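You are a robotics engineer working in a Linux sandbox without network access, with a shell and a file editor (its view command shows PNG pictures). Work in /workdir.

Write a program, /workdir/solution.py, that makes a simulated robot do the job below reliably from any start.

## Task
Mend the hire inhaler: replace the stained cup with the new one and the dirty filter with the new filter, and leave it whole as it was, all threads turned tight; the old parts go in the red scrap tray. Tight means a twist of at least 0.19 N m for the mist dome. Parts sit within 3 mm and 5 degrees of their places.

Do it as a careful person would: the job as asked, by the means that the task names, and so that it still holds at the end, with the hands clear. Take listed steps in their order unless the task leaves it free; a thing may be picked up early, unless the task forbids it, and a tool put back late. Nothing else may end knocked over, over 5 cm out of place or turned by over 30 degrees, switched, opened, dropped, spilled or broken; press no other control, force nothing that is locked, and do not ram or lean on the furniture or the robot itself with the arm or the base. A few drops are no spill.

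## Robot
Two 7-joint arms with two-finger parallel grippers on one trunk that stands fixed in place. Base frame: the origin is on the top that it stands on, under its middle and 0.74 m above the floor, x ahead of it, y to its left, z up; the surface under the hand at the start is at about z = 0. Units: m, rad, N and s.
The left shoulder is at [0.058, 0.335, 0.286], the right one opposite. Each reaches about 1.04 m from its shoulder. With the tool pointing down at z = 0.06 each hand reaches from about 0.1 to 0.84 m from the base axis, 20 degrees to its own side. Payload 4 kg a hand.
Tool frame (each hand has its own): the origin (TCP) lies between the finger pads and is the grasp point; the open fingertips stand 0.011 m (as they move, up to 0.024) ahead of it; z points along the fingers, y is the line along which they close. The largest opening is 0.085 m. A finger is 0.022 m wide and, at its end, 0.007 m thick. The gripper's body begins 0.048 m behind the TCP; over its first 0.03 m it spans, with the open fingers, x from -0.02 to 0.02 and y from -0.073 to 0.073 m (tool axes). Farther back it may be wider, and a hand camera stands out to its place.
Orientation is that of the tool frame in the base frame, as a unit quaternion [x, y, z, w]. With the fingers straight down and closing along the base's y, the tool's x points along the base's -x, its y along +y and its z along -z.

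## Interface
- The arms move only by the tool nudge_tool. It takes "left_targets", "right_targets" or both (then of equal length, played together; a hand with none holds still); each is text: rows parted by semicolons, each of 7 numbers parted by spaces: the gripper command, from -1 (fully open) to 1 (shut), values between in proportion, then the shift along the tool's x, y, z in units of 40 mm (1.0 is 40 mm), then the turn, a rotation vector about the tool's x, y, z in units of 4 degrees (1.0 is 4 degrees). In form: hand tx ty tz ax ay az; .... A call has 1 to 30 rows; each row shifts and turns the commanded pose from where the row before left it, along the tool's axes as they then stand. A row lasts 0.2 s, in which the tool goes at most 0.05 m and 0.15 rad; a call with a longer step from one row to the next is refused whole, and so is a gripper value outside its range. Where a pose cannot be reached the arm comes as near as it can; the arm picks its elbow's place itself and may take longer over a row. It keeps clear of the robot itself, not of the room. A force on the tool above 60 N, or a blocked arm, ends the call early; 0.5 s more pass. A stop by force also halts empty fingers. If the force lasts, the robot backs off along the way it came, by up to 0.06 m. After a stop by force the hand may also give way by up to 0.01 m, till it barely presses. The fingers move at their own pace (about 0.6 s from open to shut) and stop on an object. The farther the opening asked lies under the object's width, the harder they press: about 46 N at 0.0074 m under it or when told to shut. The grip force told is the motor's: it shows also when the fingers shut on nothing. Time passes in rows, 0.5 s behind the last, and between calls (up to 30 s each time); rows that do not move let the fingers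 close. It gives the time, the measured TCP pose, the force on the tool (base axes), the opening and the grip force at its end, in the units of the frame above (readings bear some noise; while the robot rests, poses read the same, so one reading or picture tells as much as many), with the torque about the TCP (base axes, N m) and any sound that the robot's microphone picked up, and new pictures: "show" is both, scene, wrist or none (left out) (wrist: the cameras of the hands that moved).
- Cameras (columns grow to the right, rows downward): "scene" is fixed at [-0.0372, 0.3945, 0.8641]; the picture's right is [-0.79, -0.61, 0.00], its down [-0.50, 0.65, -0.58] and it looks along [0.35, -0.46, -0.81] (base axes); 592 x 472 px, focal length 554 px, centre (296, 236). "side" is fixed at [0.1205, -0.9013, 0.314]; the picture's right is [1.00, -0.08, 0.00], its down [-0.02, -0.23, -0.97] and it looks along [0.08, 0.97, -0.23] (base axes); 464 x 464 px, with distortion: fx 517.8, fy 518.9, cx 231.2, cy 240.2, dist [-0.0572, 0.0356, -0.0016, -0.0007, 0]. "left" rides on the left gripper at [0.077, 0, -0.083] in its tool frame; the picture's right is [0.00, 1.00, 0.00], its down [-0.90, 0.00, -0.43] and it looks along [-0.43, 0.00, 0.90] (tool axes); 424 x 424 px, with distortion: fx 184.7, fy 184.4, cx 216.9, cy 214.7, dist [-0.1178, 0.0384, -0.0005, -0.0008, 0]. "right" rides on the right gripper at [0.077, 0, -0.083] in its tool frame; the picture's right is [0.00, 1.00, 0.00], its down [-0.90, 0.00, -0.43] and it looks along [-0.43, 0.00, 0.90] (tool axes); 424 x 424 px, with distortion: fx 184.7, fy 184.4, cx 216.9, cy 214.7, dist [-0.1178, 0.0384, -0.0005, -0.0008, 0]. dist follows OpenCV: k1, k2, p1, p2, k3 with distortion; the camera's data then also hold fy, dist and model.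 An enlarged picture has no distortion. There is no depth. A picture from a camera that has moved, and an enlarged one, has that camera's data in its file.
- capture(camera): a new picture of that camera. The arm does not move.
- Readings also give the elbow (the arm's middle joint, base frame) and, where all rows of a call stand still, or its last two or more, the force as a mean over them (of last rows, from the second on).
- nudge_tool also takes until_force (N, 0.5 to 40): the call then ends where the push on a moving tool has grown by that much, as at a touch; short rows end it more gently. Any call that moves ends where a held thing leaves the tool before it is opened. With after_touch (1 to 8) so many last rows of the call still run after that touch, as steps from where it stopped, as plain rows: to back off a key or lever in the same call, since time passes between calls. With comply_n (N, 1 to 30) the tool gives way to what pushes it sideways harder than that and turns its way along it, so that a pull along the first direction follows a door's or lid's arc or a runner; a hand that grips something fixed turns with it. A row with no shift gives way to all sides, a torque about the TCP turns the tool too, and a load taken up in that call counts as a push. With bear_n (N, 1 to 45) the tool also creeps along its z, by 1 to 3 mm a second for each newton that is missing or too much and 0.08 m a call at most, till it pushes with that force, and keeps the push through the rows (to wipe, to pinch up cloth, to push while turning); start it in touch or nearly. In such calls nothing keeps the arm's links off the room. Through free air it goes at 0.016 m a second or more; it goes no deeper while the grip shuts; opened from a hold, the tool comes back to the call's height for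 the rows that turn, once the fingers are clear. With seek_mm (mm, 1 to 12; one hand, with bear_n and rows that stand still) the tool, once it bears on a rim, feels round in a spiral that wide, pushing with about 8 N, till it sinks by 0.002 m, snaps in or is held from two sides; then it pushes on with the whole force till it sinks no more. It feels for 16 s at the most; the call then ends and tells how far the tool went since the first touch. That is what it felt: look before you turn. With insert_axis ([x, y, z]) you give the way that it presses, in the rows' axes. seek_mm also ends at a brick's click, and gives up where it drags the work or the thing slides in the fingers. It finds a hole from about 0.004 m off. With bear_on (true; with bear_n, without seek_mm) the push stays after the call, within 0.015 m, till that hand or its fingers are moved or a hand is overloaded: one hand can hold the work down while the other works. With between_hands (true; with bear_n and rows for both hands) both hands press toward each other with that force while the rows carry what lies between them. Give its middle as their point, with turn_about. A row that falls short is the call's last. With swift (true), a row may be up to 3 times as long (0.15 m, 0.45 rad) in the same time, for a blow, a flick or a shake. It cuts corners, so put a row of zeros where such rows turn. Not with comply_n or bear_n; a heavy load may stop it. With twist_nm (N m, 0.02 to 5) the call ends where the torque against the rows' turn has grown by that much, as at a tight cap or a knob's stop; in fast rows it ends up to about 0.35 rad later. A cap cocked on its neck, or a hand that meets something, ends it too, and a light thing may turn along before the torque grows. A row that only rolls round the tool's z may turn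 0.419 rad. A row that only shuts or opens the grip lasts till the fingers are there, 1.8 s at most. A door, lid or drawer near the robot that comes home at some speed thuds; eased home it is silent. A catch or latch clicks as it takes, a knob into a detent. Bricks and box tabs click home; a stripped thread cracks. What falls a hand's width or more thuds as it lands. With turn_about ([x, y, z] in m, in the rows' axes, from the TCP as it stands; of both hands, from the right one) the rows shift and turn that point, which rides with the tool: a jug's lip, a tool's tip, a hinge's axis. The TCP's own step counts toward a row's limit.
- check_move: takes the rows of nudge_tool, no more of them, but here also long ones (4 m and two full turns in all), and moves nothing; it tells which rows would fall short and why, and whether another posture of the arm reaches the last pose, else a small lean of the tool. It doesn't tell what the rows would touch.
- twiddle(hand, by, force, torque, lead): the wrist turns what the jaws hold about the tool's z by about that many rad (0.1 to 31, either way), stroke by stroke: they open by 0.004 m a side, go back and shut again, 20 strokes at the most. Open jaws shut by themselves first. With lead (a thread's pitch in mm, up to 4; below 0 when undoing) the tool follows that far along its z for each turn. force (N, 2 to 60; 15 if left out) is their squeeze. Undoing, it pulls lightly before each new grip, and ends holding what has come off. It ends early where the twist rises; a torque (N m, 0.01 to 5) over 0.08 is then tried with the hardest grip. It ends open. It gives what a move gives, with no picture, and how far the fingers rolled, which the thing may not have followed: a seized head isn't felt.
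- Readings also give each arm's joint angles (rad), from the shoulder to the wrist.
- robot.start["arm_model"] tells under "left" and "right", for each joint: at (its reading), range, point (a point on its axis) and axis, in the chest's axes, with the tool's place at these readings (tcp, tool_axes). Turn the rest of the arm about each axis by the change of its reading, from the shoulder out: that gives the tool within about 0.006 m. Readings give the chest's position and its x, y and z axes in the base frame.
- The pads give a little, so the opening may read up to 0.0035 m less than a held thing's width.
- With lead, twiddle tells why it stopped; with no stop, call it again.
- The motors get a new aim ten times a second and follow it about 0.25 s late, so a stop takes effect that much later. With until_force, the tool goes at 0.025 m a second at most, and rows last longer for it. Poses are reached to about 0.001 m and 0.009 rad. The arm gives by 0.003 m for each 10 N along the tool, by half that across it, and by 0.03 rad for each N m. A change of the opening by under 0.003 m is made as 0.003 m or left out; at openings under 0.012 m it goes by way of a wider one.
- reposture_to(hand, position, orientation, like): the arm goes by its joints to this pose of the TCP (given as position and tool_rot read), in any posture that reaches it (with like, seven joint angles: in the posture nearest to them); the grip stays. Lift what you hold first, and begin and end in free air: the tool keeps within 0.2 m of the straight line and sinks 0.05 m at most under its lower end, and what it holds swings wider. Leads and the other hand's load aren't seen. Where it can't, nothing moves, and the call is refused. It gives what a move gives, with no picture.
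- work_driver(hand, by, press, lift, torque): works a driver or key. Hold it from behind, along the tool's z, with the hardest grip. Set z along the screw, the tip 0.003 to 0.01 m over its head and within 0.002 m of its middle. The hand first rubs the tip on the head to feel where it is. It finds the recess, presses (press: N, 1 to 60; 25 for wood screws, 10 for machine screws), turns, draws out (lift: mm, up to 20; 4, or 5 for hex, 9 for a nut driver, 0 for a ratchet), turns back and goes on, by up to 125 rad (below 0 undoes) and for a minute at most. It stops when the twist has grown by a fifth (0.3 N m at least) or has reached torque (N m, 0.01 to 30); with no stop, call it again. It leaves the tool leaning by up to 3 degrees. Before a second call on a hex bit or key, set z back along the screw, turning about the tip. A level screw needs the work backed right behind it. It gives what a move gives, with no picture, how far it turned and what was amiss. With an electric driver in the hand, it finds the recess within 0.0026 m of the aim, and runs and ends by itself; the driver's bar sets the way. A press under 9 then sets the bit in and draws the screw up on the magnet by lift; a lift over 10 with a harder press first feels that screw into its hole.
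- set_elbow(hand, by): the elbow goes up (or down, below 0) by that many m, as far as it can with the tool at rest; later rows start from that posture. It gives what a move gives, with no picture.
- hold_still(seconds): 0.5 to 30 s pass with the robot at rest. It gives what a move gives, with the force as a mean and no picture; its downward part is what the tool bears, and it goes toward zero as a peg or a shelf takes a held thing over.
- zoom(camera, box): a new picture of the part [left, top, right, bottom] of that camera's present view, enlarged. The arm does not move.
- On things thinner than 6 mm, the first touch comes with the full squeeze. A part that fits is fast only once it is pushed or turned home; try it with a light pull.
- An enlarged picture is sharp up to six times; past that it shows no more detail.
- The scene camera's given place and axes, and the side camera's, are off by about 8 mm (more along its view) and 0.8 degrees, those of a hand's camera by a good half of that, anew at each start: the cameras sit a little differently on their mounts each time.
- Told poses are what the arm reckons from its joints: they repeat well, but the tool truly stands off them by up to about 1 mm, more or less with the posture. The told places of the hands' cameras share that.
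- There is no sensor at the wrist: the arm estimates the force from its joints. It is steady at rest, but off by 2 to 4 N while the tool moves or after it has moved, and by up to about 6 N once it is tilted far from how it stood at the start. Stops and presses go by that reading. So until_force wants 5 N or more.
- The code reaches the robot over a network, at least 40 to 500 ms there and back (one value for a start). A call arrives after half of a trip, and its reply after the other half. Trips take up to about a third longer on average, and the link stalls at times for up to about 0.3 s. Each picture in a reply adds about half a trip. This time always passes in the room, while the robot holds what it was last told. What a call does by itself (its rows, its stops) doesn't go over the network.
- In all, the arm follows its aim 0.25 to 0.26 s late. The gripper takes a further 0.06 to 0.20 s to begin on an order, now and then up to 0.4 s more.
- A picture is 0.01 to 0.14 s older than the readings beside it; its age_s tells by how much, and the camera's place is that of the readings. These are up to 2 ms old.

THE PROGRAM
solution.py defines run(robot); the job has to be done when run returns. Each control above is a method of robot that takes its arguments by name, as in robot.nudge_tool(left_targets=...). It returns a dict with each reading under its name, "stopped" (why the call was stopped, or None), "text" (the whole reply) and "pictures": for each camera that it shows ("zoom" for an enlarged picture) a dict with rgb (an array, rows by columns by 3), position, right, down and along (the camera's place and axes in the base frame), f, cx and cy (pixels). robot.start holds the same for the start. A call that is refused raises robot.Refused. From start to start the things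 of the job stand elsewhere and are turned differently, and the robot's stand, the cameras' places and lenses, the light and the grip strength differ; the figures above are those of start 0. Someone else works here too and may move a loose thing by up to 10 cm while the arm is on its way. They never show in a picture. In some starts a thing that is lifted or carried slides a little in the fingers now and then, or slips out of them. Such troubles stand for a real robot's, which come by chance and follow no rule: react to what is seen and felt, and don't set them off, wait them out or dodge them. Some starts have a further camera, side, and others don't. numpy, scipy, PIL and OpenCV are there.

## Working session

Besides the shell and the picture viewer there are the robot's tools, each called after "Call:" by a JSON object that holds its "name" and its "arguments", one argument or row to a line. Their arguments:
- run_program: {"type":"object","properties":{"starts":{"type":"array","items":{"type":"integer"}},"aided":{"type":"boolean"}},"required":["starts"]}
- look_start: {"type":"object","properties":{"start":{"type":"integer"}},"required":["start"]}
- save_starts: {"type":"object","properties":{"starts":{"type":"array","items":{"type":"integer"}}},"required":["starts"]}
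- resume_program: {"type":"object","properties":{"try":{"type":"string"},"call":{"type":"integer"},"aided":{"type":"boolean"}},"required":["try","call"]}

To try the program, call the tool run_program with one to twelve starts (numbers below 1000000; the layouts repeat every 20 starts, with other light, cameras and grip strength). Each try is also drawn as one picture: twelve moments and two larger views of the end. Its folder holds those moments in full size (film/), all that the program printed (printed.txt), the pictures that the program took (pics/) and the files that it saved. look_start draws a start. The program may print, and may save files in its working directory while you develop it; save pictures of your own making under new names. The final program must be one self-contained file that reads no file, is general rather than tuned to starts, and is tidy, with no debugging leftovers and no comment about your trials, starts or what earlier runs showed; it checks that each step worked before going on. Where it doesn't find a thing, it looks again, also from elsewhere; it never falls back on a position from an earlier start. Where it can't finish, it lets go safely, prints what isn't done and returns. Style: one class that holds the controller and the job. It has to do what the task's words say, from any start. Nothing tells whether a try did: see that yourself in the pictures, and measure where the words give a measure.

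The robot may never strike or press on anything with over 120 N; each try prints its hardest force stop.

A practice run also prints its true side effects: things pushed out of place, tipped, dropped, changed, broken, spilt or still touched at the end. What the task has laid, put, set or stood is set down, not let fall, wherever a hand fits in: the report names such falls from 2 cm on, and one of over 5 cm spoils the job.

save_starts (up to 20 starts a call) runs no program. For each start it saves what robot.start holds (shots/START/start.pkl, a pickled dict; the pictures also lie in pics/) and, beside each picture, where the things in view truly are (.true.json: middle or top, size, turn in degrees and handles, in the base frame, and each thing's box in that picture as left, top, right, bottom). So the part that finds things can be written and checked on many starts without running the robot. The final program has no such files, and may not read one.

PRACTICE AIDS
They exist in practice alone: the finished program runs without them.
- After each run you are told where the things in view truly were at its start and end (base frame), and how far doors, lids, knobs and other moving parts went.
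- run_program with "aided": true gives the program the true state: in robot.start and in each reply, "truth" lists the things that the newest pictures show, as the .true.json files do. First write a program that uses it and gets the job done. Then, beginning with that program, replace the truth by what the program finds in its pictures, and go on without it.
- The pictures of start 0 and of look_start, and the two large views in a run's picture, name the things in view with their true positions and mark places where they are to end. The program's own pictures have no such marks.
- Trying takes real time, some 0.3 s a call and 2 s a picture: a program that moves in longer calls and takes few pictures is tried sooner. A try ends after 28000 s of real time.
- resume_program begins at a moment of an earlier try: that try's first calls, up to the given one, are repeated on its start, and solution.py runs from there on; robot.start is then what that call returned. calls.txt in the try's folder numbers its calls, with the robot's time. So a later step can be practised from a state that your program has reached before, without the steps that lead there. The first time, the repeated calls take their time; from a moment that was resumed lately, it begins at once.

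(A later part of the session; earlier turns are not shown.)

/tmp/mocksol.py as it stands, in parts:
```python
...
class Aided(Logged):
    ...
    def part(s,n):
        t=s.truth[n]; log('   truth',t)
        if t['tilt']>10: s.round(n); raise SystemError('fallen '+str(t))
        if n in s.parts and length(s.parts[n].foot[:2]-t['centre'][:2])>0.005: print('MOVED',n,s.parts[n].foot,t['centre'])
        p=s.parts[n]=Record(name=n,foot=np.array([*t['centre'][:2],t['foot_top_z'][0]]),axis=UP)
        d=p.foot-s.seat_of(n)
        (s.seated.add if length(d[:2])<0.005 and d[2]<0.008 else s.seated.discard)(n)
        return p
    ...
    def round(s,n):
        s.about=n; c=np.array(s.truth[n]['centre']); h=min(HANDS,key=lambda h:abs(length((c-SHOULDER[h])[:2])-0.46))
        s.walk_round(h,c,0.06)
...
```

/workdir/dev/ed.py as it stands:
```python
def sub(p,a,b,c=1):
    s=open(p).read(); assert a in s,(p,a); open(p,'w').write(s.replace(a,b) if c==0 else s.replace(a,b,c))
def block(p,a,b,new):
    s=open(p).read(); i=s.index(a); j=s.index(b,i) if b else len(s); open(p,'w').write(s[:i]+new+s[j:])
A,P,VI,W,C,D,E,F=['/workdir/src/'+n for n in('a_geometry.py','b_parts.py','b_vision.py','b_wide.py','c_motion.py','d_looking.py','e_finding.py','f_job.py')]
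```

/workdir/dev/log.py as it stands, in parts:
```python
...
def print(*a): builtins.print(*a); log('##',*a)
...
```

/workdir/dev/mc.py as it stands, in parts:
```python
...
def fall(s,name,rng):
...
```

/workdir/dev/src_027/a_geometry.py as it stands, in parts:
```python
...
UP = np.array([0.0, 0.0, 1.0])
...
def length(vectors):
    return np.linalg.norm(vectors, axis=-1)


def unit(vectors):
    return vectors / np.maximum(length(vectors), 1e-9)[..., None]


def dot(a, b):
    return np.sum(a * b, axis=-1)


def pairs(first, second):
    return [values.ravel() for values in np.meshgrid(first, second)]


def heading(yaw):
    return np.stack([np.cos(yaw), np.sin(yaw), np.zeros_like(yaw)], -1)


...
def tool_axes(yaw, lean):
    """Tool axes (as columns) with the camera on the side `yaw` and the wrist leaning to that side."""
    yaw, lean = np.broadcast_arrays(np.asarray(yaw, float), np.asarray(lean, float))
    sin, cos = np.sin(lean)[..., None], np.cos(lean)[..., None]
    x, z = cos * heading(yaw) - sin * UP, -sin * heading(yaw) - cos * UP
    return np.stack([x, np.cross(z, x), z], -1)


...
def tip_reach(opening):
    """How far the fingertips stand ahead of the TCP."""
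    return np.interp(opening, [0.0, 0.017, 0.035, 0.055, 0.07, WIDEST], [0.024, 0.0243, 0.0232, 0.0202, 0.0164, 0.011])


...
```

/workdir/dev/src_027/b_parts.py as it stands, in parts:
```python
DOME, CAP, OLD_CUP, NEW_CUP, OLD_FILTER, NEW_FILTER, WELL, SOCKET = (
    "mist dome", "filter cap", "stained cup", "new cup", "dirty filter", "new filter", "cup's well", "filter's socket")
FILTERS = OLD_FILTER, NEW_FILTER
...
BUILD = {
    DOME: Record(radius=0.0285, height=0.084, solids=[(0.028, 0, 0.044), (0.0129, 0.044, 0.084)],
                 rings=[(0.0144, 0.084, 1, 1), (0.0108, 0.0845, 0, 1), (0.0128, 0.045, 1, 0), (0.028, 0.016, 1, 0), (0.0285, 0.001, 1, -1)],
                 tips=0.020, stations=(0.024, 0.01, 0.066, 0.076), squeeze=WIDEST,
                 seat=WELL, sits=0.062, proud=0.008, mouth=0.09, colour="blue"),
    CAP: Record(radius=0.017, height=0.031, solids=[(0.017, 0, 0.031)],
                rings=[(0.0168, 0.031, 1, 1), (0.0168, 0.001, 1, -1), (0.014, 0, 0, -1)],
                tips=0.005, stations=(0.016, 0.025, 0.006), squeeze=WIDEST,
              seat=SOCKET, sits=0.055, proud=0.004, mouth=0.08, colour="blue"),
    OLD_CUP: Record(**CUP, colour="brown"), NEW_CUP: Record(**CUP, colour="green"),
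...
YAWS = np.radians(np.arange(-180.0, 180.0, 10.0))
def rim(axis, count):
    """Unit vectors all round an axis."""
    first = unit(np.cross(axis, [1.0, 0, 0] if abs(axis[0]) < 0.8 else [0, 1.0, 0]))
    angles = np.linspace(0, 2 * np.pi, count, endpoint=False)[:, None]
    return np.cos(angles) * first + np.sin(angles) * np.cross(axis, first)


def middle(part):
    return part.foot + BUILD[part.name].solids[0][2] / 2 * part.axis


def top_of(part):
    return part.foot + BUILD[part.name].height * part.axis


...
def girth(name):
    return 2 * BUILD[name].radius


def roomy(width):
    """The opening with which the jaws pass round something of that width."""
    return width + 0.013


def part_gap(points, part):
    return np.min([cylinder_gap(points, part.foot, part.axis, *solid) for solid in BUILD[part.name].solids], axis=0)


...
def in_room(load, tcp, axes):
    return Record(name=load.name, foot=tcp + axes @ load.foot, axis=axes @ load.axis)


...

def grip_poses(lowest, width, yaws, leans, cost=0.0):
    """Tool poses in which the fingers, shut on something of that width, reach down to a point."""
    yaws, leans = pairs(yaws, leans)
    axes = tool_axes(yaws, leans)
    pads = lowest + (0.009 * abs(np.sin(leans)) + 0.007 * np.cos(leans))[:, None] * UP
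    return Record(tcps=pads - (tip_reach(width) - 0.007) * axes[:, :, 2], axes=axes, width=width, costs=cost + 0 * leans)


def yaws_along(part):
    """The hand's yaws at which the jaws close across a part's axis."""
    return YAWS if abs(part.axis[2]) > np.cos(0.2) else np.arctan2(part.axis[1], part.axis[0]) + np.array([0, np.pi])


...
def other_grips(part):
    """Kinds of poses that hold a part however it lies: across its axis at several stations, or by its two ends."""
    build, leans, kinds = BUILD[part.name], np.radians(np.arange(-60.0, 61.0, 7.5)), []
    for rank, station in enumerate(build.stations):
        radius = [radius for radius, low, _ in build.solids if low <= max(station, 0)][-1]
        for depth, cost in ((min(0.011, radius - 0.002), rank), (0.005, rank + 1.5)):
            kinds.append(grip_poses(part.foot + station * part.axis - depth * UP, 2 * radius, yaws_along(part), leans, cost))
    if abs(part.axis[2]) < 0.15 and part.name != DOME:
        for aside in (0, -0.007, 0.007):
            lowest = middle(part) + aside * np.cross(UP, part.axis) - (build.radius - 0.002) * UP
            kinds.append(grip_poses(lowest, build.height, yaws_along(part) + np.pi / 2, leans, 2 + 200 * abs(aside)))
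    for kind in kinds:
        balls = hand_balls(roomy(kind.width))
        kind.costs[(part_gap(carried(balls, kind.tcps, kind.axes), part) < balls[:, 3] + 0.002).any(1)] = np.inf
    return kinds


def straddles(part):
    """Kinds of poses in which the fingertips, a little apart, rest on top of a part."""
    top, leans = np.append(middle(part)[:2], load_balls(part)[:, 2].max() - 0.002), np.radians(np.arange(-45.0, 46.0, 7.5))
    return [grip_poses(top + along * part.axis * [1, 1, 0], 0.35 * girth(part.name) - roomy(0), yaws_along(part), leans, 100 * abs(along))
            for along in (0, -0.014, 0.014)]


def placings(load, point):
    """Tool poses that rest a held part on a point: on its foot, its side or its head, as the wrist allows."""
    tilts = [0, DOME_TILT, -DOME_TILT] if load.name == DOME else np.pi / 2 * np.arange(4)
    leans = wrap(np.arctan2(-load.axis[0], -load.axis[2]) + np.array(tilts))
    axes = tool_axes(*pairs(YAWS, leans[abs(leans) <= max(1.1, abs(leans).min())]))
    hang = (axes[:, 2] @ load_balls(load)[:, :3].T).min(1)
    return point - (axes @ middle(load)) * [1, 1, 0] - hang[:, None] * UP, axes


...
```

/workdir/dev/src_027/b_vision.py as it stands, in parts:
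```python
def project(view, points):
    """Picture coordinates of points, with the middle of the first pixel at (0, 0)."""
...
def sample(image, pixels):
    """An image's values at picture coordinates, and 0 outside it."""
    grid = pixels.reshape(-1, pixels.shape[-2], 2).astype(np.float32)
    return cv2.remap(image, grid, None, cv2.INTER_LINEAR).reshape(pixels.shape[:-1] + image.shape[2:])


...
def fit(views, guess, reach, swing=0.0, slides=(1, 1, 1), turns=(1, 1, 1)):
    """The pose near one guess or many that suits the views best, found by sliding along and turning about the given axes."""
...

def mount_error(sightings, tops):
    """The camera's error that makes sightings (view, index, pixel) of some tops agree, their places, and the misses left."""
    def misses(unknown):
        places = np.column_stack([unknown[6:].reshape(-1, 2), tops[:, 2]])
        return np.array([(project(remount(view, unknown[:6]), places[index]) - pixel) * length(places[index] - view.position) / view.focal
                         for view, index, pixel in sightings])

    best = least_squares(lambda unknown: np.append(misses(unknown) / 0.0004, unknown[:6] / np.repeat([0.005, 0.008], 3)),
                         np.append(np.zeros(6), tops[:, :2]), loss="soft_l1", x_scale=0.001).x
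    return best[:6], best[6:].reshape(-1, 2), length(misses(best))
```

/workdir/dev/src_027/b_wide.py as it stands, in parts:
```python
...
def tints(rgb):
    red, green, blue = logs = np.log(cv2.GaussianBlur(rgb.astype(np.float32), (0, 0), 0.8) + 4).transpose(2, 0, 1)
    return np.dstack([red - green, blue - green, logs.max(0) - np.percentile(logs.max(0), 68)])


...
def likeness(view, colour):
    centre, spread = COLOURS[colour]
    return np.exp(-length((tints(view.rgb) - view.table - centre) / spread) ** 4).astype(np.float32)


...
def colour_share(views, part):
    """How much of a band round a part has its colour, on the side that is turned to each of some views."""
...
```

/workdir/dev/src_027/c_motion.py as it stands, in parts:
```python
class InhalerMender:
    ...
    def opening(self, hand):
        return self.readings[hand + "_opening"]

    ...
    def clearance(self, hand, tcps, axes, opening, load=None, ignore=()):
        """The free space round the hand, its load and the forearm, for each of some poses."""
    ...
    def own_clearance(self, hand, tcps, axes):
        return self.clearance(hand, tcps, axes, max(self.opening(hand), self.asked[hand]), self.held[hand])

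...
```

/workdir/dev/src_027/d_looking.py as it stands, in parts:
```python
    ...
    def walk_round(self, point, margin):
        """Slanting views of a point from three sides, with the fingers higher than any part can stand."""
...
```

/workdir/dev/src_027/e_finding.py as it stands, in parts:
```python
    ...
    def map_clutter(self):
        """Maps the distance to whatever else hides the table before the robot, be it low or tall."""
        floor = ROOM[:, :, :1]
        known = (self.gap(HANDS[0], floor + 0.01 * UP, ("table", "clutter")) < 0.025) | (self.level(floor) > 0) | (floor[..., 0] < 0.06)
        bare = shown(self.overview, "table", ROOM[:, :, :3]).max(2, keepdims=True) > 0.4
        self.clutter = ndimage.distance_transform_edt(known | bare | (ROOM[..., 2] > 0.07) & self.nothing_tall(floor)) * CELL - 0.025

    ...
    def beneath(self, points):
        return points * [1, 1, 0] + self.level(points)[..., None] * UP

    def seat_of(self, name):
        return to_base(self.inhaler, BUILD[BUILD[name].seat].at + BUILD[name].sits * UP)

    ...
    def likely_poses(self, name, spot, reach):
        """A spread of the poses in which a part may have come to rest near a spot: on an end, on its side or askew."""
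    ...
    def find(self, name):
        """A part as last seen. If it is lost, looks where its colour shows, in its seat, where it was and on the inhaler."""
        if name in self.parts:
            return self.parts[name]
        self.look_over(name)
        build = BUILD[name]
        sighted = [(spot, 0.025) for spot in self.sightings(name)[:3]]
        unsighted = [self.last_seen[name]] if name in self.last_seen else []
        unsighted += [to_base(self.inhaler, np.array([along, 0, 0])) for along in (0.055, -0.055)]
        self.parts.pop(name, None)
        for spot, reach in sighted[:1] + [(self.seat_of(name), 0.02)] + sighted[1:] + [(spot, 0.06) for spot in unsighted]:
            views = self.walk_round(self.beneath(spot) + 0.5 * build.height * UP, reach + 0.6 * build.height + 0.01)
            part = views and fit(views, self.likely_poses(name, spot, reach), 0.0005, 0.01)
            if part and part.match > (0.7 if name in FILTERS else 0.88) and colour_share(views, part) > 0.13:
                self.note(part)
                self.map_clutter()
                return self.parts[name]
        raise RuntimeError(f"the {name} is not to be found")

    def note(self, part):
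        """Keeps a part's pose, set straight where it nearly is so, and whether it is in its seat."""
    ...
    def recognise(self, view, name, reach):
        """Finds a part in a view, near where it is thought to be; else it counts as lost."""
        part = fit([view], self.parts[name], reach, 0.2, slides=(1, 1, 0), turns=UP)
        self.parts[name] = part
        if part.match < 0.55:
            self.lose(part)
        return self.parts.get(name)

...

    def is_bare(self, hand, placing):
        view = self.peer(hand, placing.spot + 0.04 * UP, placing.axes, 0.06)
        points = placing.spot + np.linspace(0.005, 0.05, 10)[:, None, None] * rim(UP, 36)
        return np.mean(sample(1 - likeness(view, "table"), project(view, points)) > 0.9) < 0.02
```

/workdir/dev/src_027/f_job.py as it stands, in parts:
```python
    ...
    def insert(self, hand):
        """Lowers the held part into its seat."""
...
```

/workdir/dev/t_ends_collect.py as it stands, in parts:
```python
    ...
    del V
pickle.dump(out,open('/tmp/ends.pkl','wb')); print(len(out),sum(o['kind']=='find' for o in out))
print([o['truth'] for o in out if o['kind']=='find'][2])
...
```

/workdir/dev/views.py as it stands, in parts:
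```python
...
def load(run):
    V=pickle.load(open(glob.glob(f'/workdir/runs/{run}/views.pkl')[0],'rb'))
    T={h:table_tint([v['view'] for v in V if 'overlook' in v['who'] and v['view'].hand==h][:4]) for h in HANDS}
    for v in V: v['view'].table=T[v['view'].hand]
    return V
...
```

View /tmp/a.png

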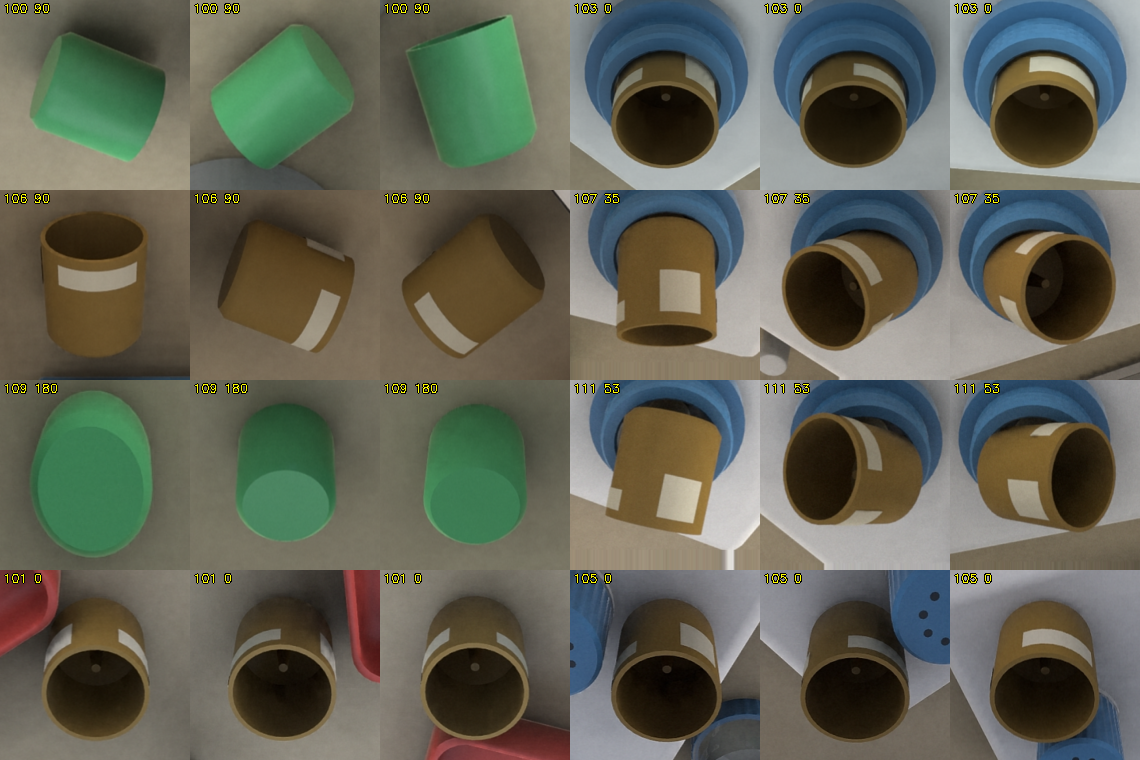

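```bash
cd /workdir/dev; cat > t_ends.py <<'EOF'
from views import *
out=pickle.load(open('/tmp/ends.pkl','rb'))
def feats(view,part,end):
    b=BUILD[part.name]; c=middle(part)+end*b.height/2*part.axis
    w=dot(unit(view.position-c),end*part.axis)
    im=tints(view.rgb)[...,2]
    disc=sample(im,project(view,c+np.linspace(0.003,0.012,6)[:,None,None]*rim(part.axis,24)))
    ring=sample(im,project(view,c+(b.radius-0.0013)*rim(part.axis,24)[None]))
    return w,np.median(ring)-np.median(disc),np.subtract(*np.percentile(disc,[85,35]))
import collections
S=collections.defaultdict(list)
for o in out:
    p=o['part']; opn=-1 if p.name==CAP else 1; t=o['truth']['tilt']
    if o['kind']=='find' and 20<t<160:
        print(o['run'][1:3],o['run'][-3:],p.name[:7],' | '.join(' '.join('%.1f:%.2f,%.2f'%f for v in o['views'] for f in [feats(v,p,e)] if f[0]>0.1) for e in (opn,-opn)))
    elif o['kind']!='find' and (t<5 or t>175) and abs(p.axis[2])>0.9:
        S[p.name,'open' if (t<5)==(opn>0) else 'shut',o['kind'][:4]].append(feats(o['views'][0],p,np.sign(p.axis[2])))
for k,v in sorted(S.items()):
    v=np.array(v); print(k,len(v),np.percentile(v[:,1],[0,10,50,90,100]),np.percentile(v[:,2],[0,10,50,90,100]))
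EOF
OMP_NUM_THREADS=1 python3 t_ends.py
```

```text
24 100 new cup  | 0.2:0.02,0.07 0.2:-0.14,0.04
24 101 stained 0.4:0.55,0.18 | 0.2:0.08,0.04
24 101 filter  0.4:-0.16,0.09 | 0.3:0.45,0.11
24 104 filter  0.4:0.46,0.20 | 0.3:-0.07,0.11
24 105 stained 0.3:0.47,0.16 | 0.4:-0.00,0.08
24 105 filter  0.4:0.52,0.13 | 0.3:-0.02,0.06
24 106 stained 0.5:0.47,0.13 | 0.1:0.20,0.08 0.3:0.47,0.09
24 106 filter  0.5:-0.10,0.08 | 0.2:0.65,0.17 0.2:0.60,0.10
24 106 new cup 0.4:0.39,0.11 | 0.2:0.01,0.08 0.3:0.14,0.06
24 106 new cup  | 
24 107 stained 0.2:0.63,0.20 0.7:1.30,0.39 0.9:1.24,0.47 | 
24 109 new cup 0.4:0.49,0.11 | 0.2:0.04,0.07 0.1:-0.05,0.06
24 111 stained 0.7:1.06,0.22 0.6:0.96,0.43 | 
26 100 filter   | 0.7:0.02,0.01 0.9:0.01,0.01 0.4:0.00,0.02
26 100 new cup 0.4:0.45,0.14 | 0.4:-0.01,0.07
26 100 new cup 0.3:0.35,0.11 | 0.4:0.60,1.09
26 101 filter  0.5:0.32,0.18 | 0.3:0.27,0.13
26 105 filter  0.3:0.02,0.06 | 0.2:0.18,0.12
26 106 stained  | 0.4:0.27,0.06
26 109 new cup 0.2:0.27,0.09 | 0.5:0.09,0.08
('filter cap', 'open', 'exam') 7 [1.04 1.06 1.09 1.13 1.14] [0.19 0.22 0.29 0.3  0.31]
('filter cap', 'open', 'gras') 5 [0.92 0.95 1.   1.07 1.1 ] [0.23 0.23 0.23 0.29 0.3 ]
('filter cap', 'shut', 'exam') 32 [-0.05 -0.04 -0.02  0.01  0.02] [0.01 0.01 0.02 0.02 0.03]
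('filter cap', 'shut', 'gras') 28 [-0.07 -0.04  0.01  0.03  0.04] [0.02 0.02 0.04 0.06 0.07]
('new cup', 'open', 'exam') 38 [0.35 0.59 0.97 1.07 1.16] [0.1  0.12 0.23 0.29 0.32]
('new cup', 'open', 'gras') 22 [0.86 0.87 0.93 1.12 1.21] [0.06 0.12 0.17 0.3  0.34]
('new cup', 'shut', 'exam') 4 [-0.17 -0.15 -0.1  -0.04 -0.02] [0.01 0.01 0.02 0.03 0.04]
('new cup', 'shut', 'gras') 4 [-0.02 -0.02  0.01  0.07  0.08] [0.03 0.03 0.04 0.06 0.08]
('stained cup', 'open', 'exam') 50 [1.01 1.2  1.3  1.36 1.55] [0.08 0.11 0.16 0.31 0.56]
('stained cup', 'open', 'gras') 29 [1.14 1.16 1.4  1.59 1.66] [0.24 0.28 0.44 0.59 0.66]
```

```bash
cd /workdir/dev; python3 - <<'EOF'
from ed import *
sub(P,"(0.0168, 0.031, 1, 1), (0.0168, 0.001, 1, -1)","(0.0168, 0.031, 1, 1), (0.0168, 0, 1, -1)")
sub(P,"""              seat=SOCKET, sits=0.055""","""                seat=SOCKET, sits=0.055""")
EOF
cat > t_ends.py <<'EOF'
from views import *
out=pickle.load(open('/tmp/ends.pkl','rb'))
def hollow(views,part):
    b=BUILD[part.name]; s=0
    for view in views:
        facing=dot(unit(view.position-middle(part)),part.axis); c=middle(part)+np.sign(facing)*b.height/2*part.axis
        im=tints(view.rgb)[...,2]
        disc=sample(im,project(view,c+np.linspace(0.003,0.012,6)[:,None,None]*rim(part.axis,24)))
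        ring=sample(im,project(view,c+(b.radius-0.0013)*rim(part.axis,24)[None]))
        s+=np.sign(facing)*max(abs(facing)-0.15,0)*np.clip(np.median(ring)-np.median(disc)-0.22,-0.22,0.22)/0.22
    return s*(-1 if part.name==CAP else 1)
for o in out:
    p=o['part']; t=o['truth']['tilt']
    if o['kind']=='find' and 20<t<160:
        r=[]
        for q in (p,Record(name=p.name,foot=top_of(p),axis=-p.axis)):
            f=fit(o['views'],q,0.002,0.03); r.append('m=%.2f h=%5.2f'%(f.match,hollow(o['views'],f)))
        print(o['run'][1:3],o['run'][-3:],p.name[:7],r)
EOF
OMP_NUM_THREADS=1 python3 t_ends.py
```

```text
24 100 new cup ['m=1.16 h= 0.22', 'm=1.00 h=-0.37']
24 101 stained ['m=1.12 h= 0.41', 'm=1.04 h=-0.47']
24 101 filter  ['m=1.50 h=-0.44', 'm=1.59 h= 0.51']
24 104 filter  ['m=1.63 h= 0.53', 'm=1.56 h=-0.53']
24 105 stained ['m=1.39 h= 0.50', 'm=1.25 h=-0.48']
24 105 filter  ['m=1.47 h= 0.50', 'm=1.37 h=-0.50']
24 106 stained ['m=1.21 h= 0.16', 'm=1.13 h=-0.42']
24 106 filter  ['m=1.50 h=-0.58', 'm=1.61 h= 0.60']
24 106 new cup ['m=1.18 h= 0.38', 'm=1.05 h=-0.27']
24 106 new cup ['m=1.27 h= 0.01', 'm=1.20 h=-0.03']
24 107 stained ['m=1.76 h= 1.55', 'm=1.67 h=-1.51']
24 109 new cup ['m=1.20 h= 0.52', 'm=1.08 h=-0.32']
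24 111 stained ['m=1.65 h= 1.16', 'm=1.60 h=-1.11']
26 100 filter  ['m=1.36 h= 1.63', 'm=0.98 h=-1.62']
26 100 new cup ['m=1.28 h= 0.58', 'm=1.21 h=-0.29']
26 100 new cup ['m=1.25 h=-0.05', 'm=1.14 h= 0.53']
26 101 filter  ['m=1.44 h= 0.29', 'm=1.48 h=-0.12']
26 105 filter  ['m=1.48 h=-0.12', 'm=1.51 h= 0.11']
26 106 stained ['m=1.22 h=-0.04', 'm=1.08 h=-0.27']
26 109 new cup ['m=1.36 h= 0.25', 'm=1.27 h= 0.08']
```

```bash
cd /workdir/dev; cat > t_ends2.py <<'EOF'
from views import *
import collections
out=pickle.load(open('/tmp/ends.pkl','rb'))
S=collections.defaultdict(list)
for o in out:
    p=o['part']; t=o['truth']['tilt']
    if o['kind']!='find' and (t<5 or t>175) and abs(p.axis[2])>0.9 and p.name!=OLD_CUP:
        ax=UP*(1 if t<5 else -1); h=BUILD[p.name].height
        m=[fit(o['views'],Record(name=p.name,foot=middle(p)-a*h/2,axis=a),0.003,0.2,slides=(1,1,0),turns=UP).match for a in (ax,-ax)]
        S[p.name,t>5,o['kind'][:4]].append(m[0]-m[1])
for k,v in sorted(S.items()): print(k,len(v),np.percentile(v,[0,10,50,90,100]))
EOF
OMP_NUM_THREADS=1 python3 t_ends2.py
```

```text
('filter cap', False, 'exam') 32 [0.8  0.82 0.84 0.86 0.89]
('filter cap', False, 'gras') 28 [0.31 0.34 0.35 0.49 0.49]
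('filter cap', True, 'exam') 7 [0.02 0.03 0.05 0.09 0.13]
('filter cap', True, 'gras') 5 [0.1  0.11 0.13 0.19 0.24]
('new cup', False, 'exam') 38 [0.14 0.16 0.21 0.26 0.37]
('new cup', False, 'gras') 22 [0.25 0.33 0.4  0.43 0.44]
('new cup', True, 'exam') 4 [0.51 0.52 0.55 0.58 0.58]
('new cup', True, 'gras') 4 [0.36 0.39 0.51 0.6  0.61]
```

```bash
cd /workdir/dev; python3 - <<'EOF'
from ed import *
sub(VI,'''def mount_error(''','''def end_for_end(views, part, **freedom):
    """The best fit of a part the other way round. Filters are alike at both ends."""
    return part if part.name in FILTERS else fit(views, Record(name=part.name, foot=top_of(part), axis=-part.axis), 0.002, **freedom)


def mount_error(''')
sub(E,'''                self.note(part)
                self.map_clutter()''','''                self.note(max(part, end_for_end(views, part, swing=0.03), key=lambda part: part.match))
                self.map_clutter()''')
sub(E,'''        """Finds a part in a view, near where it is thought to be; else it counts as lost."""''','''        """Finds a part in a view, near where it is thought to be and the same way up; else it counts as lost."""''')
sub(E,'''        if part.match < 0.55:
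''','''        if part.match < 0.55 or abs(part.axis[2]) > 0.9 and end_for_end([view], part, slides=(1, 1, 0)).match > part.match:
''')
sub(E,'''    def is_bare(self, hand, placing):
''','''    def is_bare(self, hand, placing):
        """Whether the table is bare round a spot, as far as the held part lets it be seen."""
''')
sub(E,'''        return np.mean(sample(1 - likeness(view, "table"), project(view, points)) > 0.9) < 0.02''','''        seen = part_gap(np.linspace(view.position, points, 40), in_room(self.held[hand], view.tcp, view.tool)).min(0) > 0.015
        return np.mean(seen & (sample(1 - likeness(view, "table"), project(view, points)) > 0.9)) < 0.02''')
block(P,'def grip_poses','def yaws_along','''def grip_poses(lowest, width, yaws, leans, cost=0.0, aside=0.0):
    """Tool poses in which the fingers, shut on something of that width, reach down to a point or a little aside of it."""
    yaws, leans = pairs(yaws, leans)
    axes = tool_axes(yaws, leans)
    pads = lowest + aside * heading(yaws) + (0.009 * abs(np.sin(leans)) + 0.007 * np.cos(leans))[:, None] * UP
    return Record(tcps=pads - (tip_reach(width) - 0.007) * axes[:, :, 2], axes=axes, width=width, costs=cost + 200 * abs(aside) + 0 * leans)


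''')
block(P,'    if abs(part.axis[2]) < 0.15 and part.name != DOME:','    for kind in kinds:','''    if abs(part.axis[2]) > np.cos(0.2):
        kinds += [grip_poses(middle(part), girth(part.name), YAWS, leans, 1, aside) for aside in (-0.007, 0.007)]
    if abs(part.axis[2]) < 0.15 and part.name != DOME:
        lowest = middle(part) - (build.radius - 0.002) * UP
        kinds += [grip_poses(lowest, build.height, yaws_along(part) + np.pi / 2, leans, 2, aside) for aside in (0, -0.007, 0.007)]
''')
block(P,'    return [grip_poses(top + along','def placings','''    return [grip_poses(top, 0.35 * girth(part.name) - roomy(0), yaws_along(part), leans, 0, aside) for aside in (0, -0.007, 0.007, -0.014, 0.014)]


''')
EOF
cd ..; grep -E '^## ' runs/026_start110/log.txt runs/026_start100/log.txt | cut -c23-200; cat dev/mc.py
```

```text
txt:## DROPS ['new cup', 'mist dome', 'dirty filter', 'new filter']
txt:## DROP mist dome [ 0.1143 -0.0669  0.1154]
txt:## Trouble: the mist dome slipped out of the fingers.
txt:## FOUND mist dome (array([0.217, 0.014, 0.084]), array([-0.24,  0.03,  0.97])) true ([0.088, 0.01, 0.029], 106)
txt:## Trouble: the mist dome is not where it was.
txt:## FOUND mist dome None true ([0.088, 0.01, 0.029], 106)
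txt:## Trouble: the left hand finds no clear way.
txt:## FOUND mist dome (array([0.088, 0.009, 0.031]), array([-0.32,  0.91, -0.25])) true ([0.088, 0.01, 0.029], 106)
txt:## DROP new cup [0.1022 0.0887 0.1528]
txt:## Trouble: the new cup slipped out of the fingers.
txt:## FOUND new cup (array([0.032, 0.188, 0.019]), array([-0., -0., -1.])) true ([0.032, 0.189, 0.019], 180)
txt:## Trouble: neither hand could get at the mist dome.
txt:## FOUND mist dome (array([0.088, 0.01 , 0.031]), array([-0.32,  0.91, -0.25])) true ([0.088, 0.01, 0.029], 106)
txt:## Trouble: neither hand could get at the mist dome.
txt:## FOUND mist dome (array([0.088, 0.009, 0.031]), array([-0.33,  0.91, -0.25])) true ([0.088, 0.01, 0.029], 106)
txt:## Trouble: neither hand could get at the mist dome.
txt:## FOUND mist dome (array([0.088, 0.01 , 0.031]), array([-0.32,  0.91, -0.26])) true ([0.088, 0.01, 0.029], 106)
txt:## Trouble: neither hand could get at the mist dome.
txt:## FOUND mist dome (array([0.088, 0.009, 0.031]), array([-0.32,  0.91, -0.25])) true ([0.088, 0.01, 0.029], 106)
txt:## Trouble: neither hand could get at the mist dome.
txt:## FOUND mist dome None true ([0.088, 0.01, 0.029], 106)
txt:## Trouble: the left hand finds no clear way.
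txt:## FOUND mist dome (array([0.088, 0.009, 0.031]), array([-0.33,  0.91, -0.25])) true ([0.088, 0.01, 0.029], 106)
txt:## Trouble: neither hand could get at the mist dome.
txt:## FOUND mist dome (array([0.088, 0.01 , 0.031]), array([-0.33,  0.91, -0.26])) true ([0.088, 0.01, 0.029], 106)
txt:## Trouble: neither hand could get at the mist dome.
txt:## Not done: screwing the mist dome on; putting the dirty filter in the tray; fitting the new filter; pressing the filter cap on; a last look at the dirty filter; a last look
txt:## REAL 1888 CPU 337
txt:## DROPS ['new cup', 'filter cap', 'dirty filter', 'new filter']
txt:## DROP filter cap [ 0.3305 -0.0485  0.1506]
txt:## Trouble: the filter cap slipped out of the fingers.
txt:## FOUND filter cap (array([ 0.329, -0.05 ,  0.077]), array([-0.05, -0.55,  0.84])) true ([0.329, -0.051, 0.078], 34)
txt:## DROP new cup [0.2604 0.0044 0.1598]
txt:## Trouble: the new cup slipped out of the fingers.
txt:## FOUND new cup (array([0.171, 0.   , 0.018]), array([-0.97, -0.23,  0.  ])) true ([0.171, 0.0, 0.018], 90)
txt:## Trouble: the new cup slipped out of the fingers.
txt:## FOUND new cup (array([ 0.321, -0.112,  0.018]), array([-0.78, -0.63, -0.  ])) true ([0.321, -0.112, 0.018], 90)
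txt:## The mist dome took a twist of 0.60 N m.
txt:## DROP dirty filter [ 0.2566 -0.1926  0.173 ]
txt:## Trouble: the dirty filter slipped out of the fingers.
txt:## FOUND dirty filter (array([ 0.28 , -0.175,  0.009]), array([-0.98, -0.18,  0.02])) true ([0.28, -0.175, 0.009], 90)
txt:## DROP new filter [0.3141 0.0659 0.2059]
txt:## Trouble: the new filter slipped out of the fingers.
txt:## FOUND new filter (array([ 0.331, -0.041,  0.066]), array([0.16, 0.44, 0.88])) true ([0.31, 0.059, 0.152], 39)
txt:## Trouble: the new filter is not where it was.
txt:## FOUND new filter (array([ 0.33 , -0.041,  0.066]), array([0.23, 0.4 , 0.89])) true ([0.313, 0.062, 0.132], 0)
txt:## Trouble: the new filter is not where it was.
txt:## FOUND new filter (array([ 0.331, -0.041,  0.066]), array([0.16, 0.41, 0.9 ])) true ([0.313, 0.062, 0.132], 0)
txt:## Trouble: the new filter is not where it was.
txt:## FOUND new filter (array([ 0.332, -0.037,  0.073]), array([0.2 , 0.38, 0.9 ])) true ([0.313, 0.062, 0.132], 0)
txt:## Trouble: the new filter is not where it was.
txt:## FOUND new filter (array([ 0.331, -0.043,  0.066]), array([ 0.3 , -0.33,  0.9 ])) true ([0.313, 0.062, 0.132], 0)
txt:## Trouble: the new filter is not where it was.
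txt:## FOUND new filter (array([ 0.33 , -0.041,  0.066]), array([0.24, 0.4 , 0.89])) true ([0.313, 0.062, 0.132], 0)
txt:## Trouble: the new filter is not where it was.
txt:## FOUND new filter (array([ 0.33 , -0.041,  0.066]), array([0.18, 0.41, 0.9 ])) true ([0.313, 0.062, 0.132], 0)
txt:## Trouble: the new filter is not where it was.
txt:## Not done: fitting the new filter; pressing the filter cap on; a last look at the dirty filter; a last look at the stained cup.
txt:## REAL 2881 CPU 424
from views import *
import copy,time,collections
def world(run):
    V=pickle.load(open(f'/workdir/runs/{run}/views.pkl','rb'))
    s=stub([v['view'] for v in V[:8]])
    for h in HANDS:
        vs=[v for v in s.overview if v.hand==h]; t=table_tint(vs)
        for v in vs: v.table=t
        tcp,ax=rest_pose(h); s.readings.update({h+'_position':tcp,h+'_tool_rot':Rotation.from_matrix(ax).as_quat(),h+'_elbow':elbow_up(h,tcp,ax).elbow,h+'_joint angles':elbow_up(h,tcp,ax).joints}); s.aim[h]=tcp,ax
    s.take_stock(NEW_CUP,NEW_FILTER); return s
def fall(s,name,rng):
    while True:
        p=s.inhaler.at+np.append(rng.normal([-0.06,0],[0.08,0.14]),0); a=rng.uniform(-np.pi,np.pi)
        tilt=DOME_TILT if name==DOME else np.pi/2
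        ax=np.cos(tilt)*UP+np.sin(tilt)*heading(np.float64(a)); d=np.cross(UP,heading(np.float64(a)))
        def at(p):
            q=resting_on(name,s.beneath(p),ax); return q,s.gap('left',load_balls(q)[:,:3],(name,'table','other arm','clutter')).min()
        if s.level(p)==BODY_TOP or at(p)[1]<0: continue
        for _ in range(int(rng.exponential(0.05)/0.001)):
            if at(p+0.001*d)[1]<0: break
            p=p+0.001*d
        return at(p)
if __name__=='__main__':
    rng=np.random.default_rng(int(sys.argv[1])); T=collections.Counter(); bad=[]
    for run in sys.argv[2:]:
        s=world(run); base=copy.deepcopy(s.parts)
        for name in (DOME,CAP,NEW_CUP,NEW_FILTER):
            for k in range(5):
                s.parts=copy.deepcopy(base); s.seated-={name}; s.parts[name],g=fall(s,name,rng); t=time.time()
                grip=s.best_grip(name,other_grips,lambda h,l:Record(cost=0))
                T[name,grip.cost<np.inf]+=1
                if grip.cost==np.inf:
                    p=s.parts[name]; m=middle(p); bad.append((run,p))
                    print(run,name,m.round(3),'inh',to_local(s.inhaler,m)[:2].round(3),'ax',round(np.degrees(wrap(np.arctan2(p.axis[1],p.axis[0])-s.inhaler.yaw))),'trunk %.3f leaf %.3f'%(trunk_gap(m),leaflet_gap(to_local(s.leaflet,m))),'parts %.3f'%min(part_gap(m,q) for n,q in s.parts.items() if n!=name),'tray',s.level(m))
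    print(T); pickle.dump(bad,open(f'/tmp/bad{sys.argv[1]}.pkl','wb'))
```

```bash
cd /workdir; grep -B42 -m2 'new cup slipped' runs/026_start100/log.txt | tail -42 | grep -v picture | sed -E 's/q=\[[^]]*\]//; s/install.take_for_seat.stand_free.//; s/T=\[[^]]*\]//; s/F=\[[^]]*\]//' | cut -c1-200 | awk 'NR<8 || NR>24'; cat runs/0[012]*/log.txt runs/0[012]*/printed.txt 2>/dev/null| grep -c 'left the tool'; grep -l 'left the tool' runs/0[01]*/*.txt runs/02[0-3]*/*.txt 2>/dev/null | cut -d/ -f2 | uniq | tr '\n' ' '
```

```text
354 park/is_bare/peer/travel t=742 l p=[ 0.2279 -0.1626  0.0685] y=-159.8 l=-17.3   o=0.0344 gf=18.0   
357 park/is_bare/peer/travel t=746 l p=[ 0.2738 -0.1601  0.0668] y=179.9 l=-17.1   o=0.0344 gf=18.5   
360 park/is_bare/peer/travel t=754 l p=[ 0.4887 -0.1898  0.1566] y=10.0 l=-17.4   o=0.0344 gf=18.3   
361 park/is_bare/peer/travel t=756 l p=[ 0.4897 -0.1895  0.0682] y=9.7 l=-17.5   o=0.0344 gf=18.5   
364 park/is_bare/peer/travel t=760 l p=[ 0.4286 -0.2395  0.0678] y=0.1 l=-17.2   o=0.0344 gf=18.3   
367 park/is_bare/peer/travel t=766 l p=[ 0.3889 -0.2094  0.0688] y=-99.8 l=-17.2   o=0.0344 gf=18.6   
370 park/is_bare/peer/travel t=771 l p=[ 0.3884 -0.2718  0.0677] y=-9.7 l=-17.1   o=0.0344 gf=18.5   
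396 grasp/set_jaws t=825 l p=[0.3241 0.2128 0.0294] y=70.1 l=45.0   o=0.0344 gf=18.9   
397 lift/rise t=827 l p=[0.324  0.2128 0.0417] y=70.1 l=45.0   o=0.0344 gf=18.8   
399 park/is_bare/peer/travel t=834 l p=[ 0.3754 -0.1858  0.0667] y=29.8 l=-17.0   o=0.0344 gf=18.4   
402 park/is_bare/peer/travel t=838 l p=[ 0.4288 -0.1797  0.0683] y=0.1 l=-17.2   o=0.0344 gf=18.4   
405 park/is_bare/peer/travel t=843 l p=[ 0.3956 -0.1939  0.1578] y=-21.5 l=-15.7   o=0.0304 gf=0.0   ['heard: thud', 'stopped in row 8 (left hand): the held thing left the tool; the commanded pose is 
## Trouble: the new cup slipped out of the fingers.
12
013_start7 021_start43 022_start62 022_start64 022_start66 022_start78 
```

```bash
cd /workdir/dev; python3 - <<'EOF'
from ed import *
block(C,'    def own_clearance','    def misgiving','''    def own_clearance(self, hand, tcps, axes):
        """The free space round the hand as it is. A filter also keeps from over the mouthpiece, into which it could fall."""
        load = self.held[hand]
        free = self.clearance(hand, tcps, axes, max(self.opening(hand), self.asked[hand]), load)
        if load and load.name in FILTERS:
            free = np.minimum(free, length((tcps - self.seat_of(DOME))[:, :2]) - 0.02)
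        return free

''')
block(E,'        self.parts.pop(name, None)\n        for spot, reach','    def note(','''        self.parts.pop(name, None)
        finds = []
        for spot, reach in sighted[:1] + [(self.seat_of(name), 0.02)] + sighted[1:] + [(spot, 0.06) for spot in unsighted]:
            views = self.walk_round(self.beneath(spot) + 0.5 * build.height * UP, reach + 0.6 * build.height + 0.01)
            part = views and fit(views, self.likely_poses(name, spot, reach), 0.0005, 0.01)
            if part and part.match > (0.7 if name in FILTERS else 0.88) and colour_share(views, part) > 0.13:
                finds += [part, end_for_end(views, part, swing=0.03)]
                if part.match > 1.05:
                    break
        if not finds:
            raise RuntimeError(f"the {name} is not to be found")
        self.note(max(finds, key=lambda part: part.match))
        self.map_clutter()
        return self.parts[name]

''')
EOF
cd ..; cat runs/02[46]_*/log.txt | grep -A1 'FIT find/find' | grep -v '^--' | paste - - | grep SHARE | sed -E 's/.*find\/find (.*) m=([0-9.]+).*SHARE (.*)/\1 \2 \3/' | sort -k1,2 -k3n | awk '{k=$1" "$2; a[k]=a[k]" "$3"/"$4} END{for(k in a) print k,a[k]}'; grep -B12 'left hand finds no clear way' runs/026_start110/log.txt runs/026_start101/log.txt | sed -E 's/T=\[[^]]*\]//; s/F=\[[^]]*\]//; s/runs.026_start//; s/.log.txt//' | cut -c1-230 | grep -v picture
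```

```text
mist dome  0.67/0.47 0.69/0.44 0.69/0.46 0.70/0.36 0.70/0.47 0.70/0.48 0.71/0.44 0.73/0.43 0.73/0.47 0.74/0.46 0.74/0.47 0.75/0.48 0.90/0.98 0.92/0.95 1.08/0.83 1.23/0.9 1.27/0.9 1.28/0.9 1.28/0.91 1.29/0.9 1.36/0.21 1.36/0.91 1.37/1.0 1.39/0.81 1.40/0.95 1.40/1.0 1.41/0.68 1.41/0.95 1.41/0.99 1.41/1.0 1.43/0.91 1.43/1.0 1.44/0.9 1.44/1.0 1.45/0.89 1.46/1.0 1.49/0.28 1.57/0.07 1.57/0.08 1.62/0.07 1.65/0.08
dirty filter  0.70/0.0 0.86/0.57 0.88/0.5 0.88/0.56 0.89/0.54 0.91/0.5 0.91/0.79 0.92/0.55 0.92/0.64 0.93/0.5 1.12/0.87 1.13/0.85 1.16/0.84 1.22/0.27 1.35/0.93
stained cup  1.12/0.58 1.21/0.62 1.22/0.47 1.39/0.53 1.51/0.45 1.52/0.45 1.55/0.25 1.63/0.45 1.64/0.46 1.66/0.4 1.70/0.51 1.76/0.27 1.76/0.44
new cup  1.17/0.93 1.18/0.89 1.20/0.86 1.25/0.94 1.27/0.91 1.28/0.9 1.28/0.93 1.34/0.9 1.36/0.38 1.36/0.89 1.36/0.92 1.38/0.91 1.40/0.93 1.54/0.54 1.73/0.94
new filter  0.70/0.4 0.71/0.02 0.71/0.08 0.86/0.42 0.87/0.47 0.88/0.01 0.88/0.48 0.89/0.5 0.90/0.06 0.90/0.49 0.91/0.56 0.92/0.52 1.19/0.82 1.20/0.91 1.25/0.99 1.26/0.91 1.27/0.54 1.27/0.89 1.30/0.94 1.30/0.99 1.33/0.98 1.40/0.98
filter cap  1.41/0.95 1.42/0.49 1.44/0.95 1.45/0.94 1.49/0.99 1.49/1.0 1.51/0.96 1.54/0.96 1.60/0.9 1.63/0.86 1.65/0.9 1.66/0.65 1.66/0.67 1.70/0.56
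110-228 take_dome_off/find/find/look_over/overlook/travel t=505 l p=[0.3137 0.0992 0.3131] y=-31.6 l=-11.8   o=0.0853 gf=0.1 q=[0.2, -0.0, -0.5, 1.9, 0.0, 1.1, -0.2]  
110-231 take_dome_off/find/find/look_over/overlook/travel t=510 l p=[ 0.1419 -0.1032  0.3128] y=-67.9 l=-11.2   o=0.0853 gf=0.1 q=[0.8, 0.3, -0.8, 1.6, 0.3, 1.1, -0.5]  
110-   LOCATE [ 0.2471 -0.0204 -0.    ] -45 0.84
110-   LOCATE [ 0.336  -0.3346 -0.    ] -8 0.53
110-   LOCATE [ 0.2986  0.0772 -0.    ] -39 0.4
110-233 take_dome_off/find/find/walk_round/travel t=524 l p=[ 0.1422 -0.1031  0.3129] y=-68.0 l=-11.2   o=0.0853 gf=0.2 q=[1.0, 0.2, -0.5, 1.6, 0.2, 1.1, -0.4] {'by': 0.2} ['left hand out of reach, approached as far as the arm can
110-234 take_dome_off/find/find/walk_round/travel/unfold/rise t=528 l p=[ 0.1424 -0.1023  0.3702] y=-67.8 l=-11.3   o=0.0853 gf=0.2 q=[1.0, 0.2, -0.5, 1.5, 0.2, 1.3, -0.3]  
110-235 take_dome_off/find/find/walk_round/travel/unfold t=533 l p=[0.4179 0.5499 0.3702] y=31.3 l=-0.2   o=0.0853 gf=0.1 q=[-0.5, 0.3, 0.0, 1.4, -0.0, 1.5, 0.0]  
110-236 take_dome_off/find/find/walk_round/travel/unfold t=535 l p=[0.4179 0.5497 0.3394] y=31.7 l=0.3   o=0.0853 gf=0.1 q=[-0.5, 0.3, 0.1, 1.4, -0.0, 1.4, 0.0]  
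110-## FOUND mist dome None true ([0.088, 0.01, 0.029], 106)
110:## Trouble: the left hand finds no clear way.
--
110-683 put_dome_on/take_for_seat/find/find/look_over/overlook/travel t=1552 l p=[0.3137 0.0996 0.3133] y=-31.7 l=-11.8   o=0.0853 gf=0.1 q=[0.2, -0.0, -0.5, 1.9, 0.0, 1.1, -0.2]  
110-686 put_dome_on/take_for_seat/find/find/look_over/overlook/travel t=1557 l p=[ 0.1416 -0.1017  0.3136] y=-68.2 l=-11.4   o=0.0853 gf=0.1 q=[0.8, 0.3, -0.8, 1.6, 0.3, 1.1, -0.5]  
110-   LOCATE [ 0.247  -0.0196 -0.    ] -45 0.65
110-   LOCATE [ 0.3359 -0.3345 -0.    ] -188 0.52
110-   LOCATE [ 0.2987  0.0771 -0.    ] -39 0.38
110-688 put_dome_on/take_for_seat/find/find/walk_round/travel t=1570 l p=[ 0.142  -0.1015  0.3139] y=-68.2 l=-11.4   o=0.0853 gf=0.0 q=[1.0, 0.2, -0.5, 1.6, 0.2, 1.1, -0.4] {'by': 0.2} ['left hand out of reach, approached as far a
110-689 put_dome_on/take_for_seat/find/find/walk_round/travel/unfold/rise t=1575 l p=[ 0.1419 -0.1019  0.3705] y=-68.2 l=-11.4   o=0.0853 gf=0.1 q=[1.0, 0.2, -0.5, 1.5, 0.2, 1.3, -0.3]  
110-690 put_dome_on/take_for_seat/find/find/walk_round/travel/unfold t=1580 l p=[0.418  0.5495 0.37  ] y=31.6 l=-0.1   o=0.0853 gf=0.0 q=[-0.5, 0.3, 0.0, 1.4, -0.0, 1.5, 0.0]  
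110-691 put_dome_on/take_for_seat/find/find/walk_round/travel/unfold t=1581 l p=[0.4182 0.5499 0.3396] y=31.6 l=-0.0   o=0.0853 gf=0.0 q=[-0.5, 0.3, 0.0, 1.4, -0.0, 1.4, 0.0]  
110-## FOUND mist dome None true ([0.088, 0.01, 0.029], 106)
110:## Trouble: the left hand finds no clear way.
--
101-610 put_cap_on/take_for_seat/stand_free/park/is_bare/peer/travel t=1074 l p=[ 0.1536 -0.0615  0.0676] y=39.9 l=-17.2   o=0.0339 gf=43.9 q=[1.6, 0.7, 0.2, 1.8, 0.2, 0.8, -2.3]  
101-613 put_cap_on/take_for_seat/stand_free/park/is_bare/peer/travel t=1081 l p=[ 0.4086 -0.1891  0.0689] y=-100.0 l=-17.4   o=0.0339 gf=44.0 q=[0.5, 1.0, -0.7, 1.4, 0.5, 0.8, 0.5]  
101-616 put_cap_on/take_for_seat/stand_free/park/is_bare/peer/travel t=1087 l p=[ 0.4117 -0.2376  0.0677] y=20.0 l=-17.6   o=0.0339 gf=43.8 q=[1.2, 1.1, 0.2, 0.9, 0.2, 1.1, -1.6]  
101-619 put_cap_on/take_for_seat/stand_free/park/is_bare/peer/travel t=1094 l p=[0.327  0.2802 0.0882] y=50.2 l=-17.3   o=0.0339 gf=44.0 q=[0.9, 0.4, 0.5, 2.5, 0.5, 0.3, -1.8]  
101-621 put_cap_on/take_for_seat/stand_free/park/set_down/travel t=1097 l p=[0.327  0.2802 0.0881] y=50.2 l=-17.3   o=0.0339 gf=43.5 q=[0.9, 0.4, 0.5, 2.5, 0.5, 0.3, -1.8] {'by': 0.2} ['left hand out of reach, approached as far as
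101-622 put_cap_on/take_for_seat/stand_free/park/set_down/travel/unfold/rise t=1100 l p=[0.326  0.2824 0.3705] y=50.0 l=-17.2   o=0.0339 gf=44.0 q=[0.9, -0.2, 0.3, 1.9, 0.4, 1.4, -1.5]  
101-623 put_cap_on/take_for_seat/stand_free/park/set_down/travel/unfold t=1106 l p=[0.4177 0.5493 0.3701] y=31.5 l=-0.1   o=0.0339 gf=44.0 q=[-0.5, 0.3, 0.1, 1.4, -0.0, 1.5, 0.0]  
101-624 put_cap_on/take_for_seat/stand_free/park/set_down/travel/unfold t=1107 l p=[0.4184 0.5492 0.3393] y=31.6 l=-0.2   o=0.0339 gf=43.7 q=[-0.5, 0.3, 0.1, 1.4, -0.0, 1.4, 0.0]  
101:## Trouble: the left hand finds no clear way.
```

```bash
cd /workdir; python3 - <<'EOF'
import sys; sys.path.insert(0,'dev')
from ed import *
sub(E,'''        finds = []
''','''        finds, least = [], 0.7 if name in FILTERS else 0.88
''')
sub(E,"part.match > (0.7 if name in FILTERS else 0.88) and","part.match > least and")
sub(E,"part.match > 1.05:","part.match > least + 0.15:")
EOF
grep -B1 -A1 -E 'SHARE 0.0[78]|SHARE 0.2[18]' runs/02[46]_*/log.txt | grep -A2 'mist dome m' | cut -c1-170
```

```text
runs/024_start104/log.txt-   FIT find/find mist dome m=1.62 moved [0.2301 0.3197 0.0003] tilt 0 err ([-1.2, 0.0, 0.1], 0)
runs/024_start104/log.txt:   SHARE 0.07
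runs/024_start104/log.txt-397 put_dome_on/take_for_seat/find/find/walk_round/travel t=710 r p=[0.2694 0.0994 0.1809] y=-24.7 l=18.3 F=[1.7, -0.8, -1.0] T=[0.14, 0.16, -0.
--
runs/024_start104/log.txt-   FIT find/find mist dome m=1.57 moved [0.2294 0.3174 0.0007] tilt 2 err ([-0.7, 1.5, -0.5], 0)
runs/024_start104/log.txt:   SHARE 0.08
runs/024_start104/log.txt-465 put_dome_on/take_for_seat/find/find/walk_round/travel t=844 r p=[0.2697 0.0994 0.1806] y=-24.8 l=18.1 F=[-0.3, -1.7, -0.7] T=[0.27, -0.03, -
--
runs/024_start104/log.txt-   FIT find/find mist dome m=1.57 moved [0.2305 0.3192 0.0001] tilt 0 err ([-0.6, 0.1, 0.1], 0)
runs/024_start104/log.txt:   SHARE 0.07
runs/024_start104/log.txt-530 put_dome_on/take_for_seat/find/find/walk_round/travel t=974 r p=[0.2694 0.1    0.1802] y=-24.8 l=18.3 F=[1.3, -0.1, -1.2] T=[0.13, 0.24, 0.0
--
runs/024_start104/log.txt-   FIT find/find mist dome m=1.65 moved [0.2301 0.3193 0.0003] tilt 0 err ([-1.0, 0.3, 0.0], 0)
runs/024_start104/log.txt:   SHARE 0.08
runs/024_start104/log.txt-595 put_dome_on/take_for_seat/find/find/walk_round/travel t=1104 r p=[0.2695 0.0999 0.1808] y=-24.7 l=18.1 F=[0.9, 1.0, 0.7] T=[-0.13, 0.01, -0.
--
runs/024_start105/log.txt-   FIT find/find mist dome m=1.36 moved [ 0.2339  0.0699 -0.0007] tilt 0 err ([-1.1, 0.4, 1.2], 0)
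runs/024_start105/log.txt:   SHARE 0.21
runs/024_start105/log.txt-## FOUND mist dome (array([0.234, 0.07 , 0.028]), array([0., 0., 1.])) true ([0.235, 0.069, 0.028], 0)
--
runs/024_start109/log.txt-   FIT find/find mist dome m=1.49 moved [ 0.2169  0.129  -0.0003] tilt 0 err ([0.7, -0.6, 0.1], 0)
runs/024_start109/log.txt:   SHARE 0.28
runs/024_start109/log.txt-## FOUND mist dome (array([0.217, 0.129, 0.028]), array([0., 0., 1.])) true ([0.216, 0.129, 0.028], 0)
```

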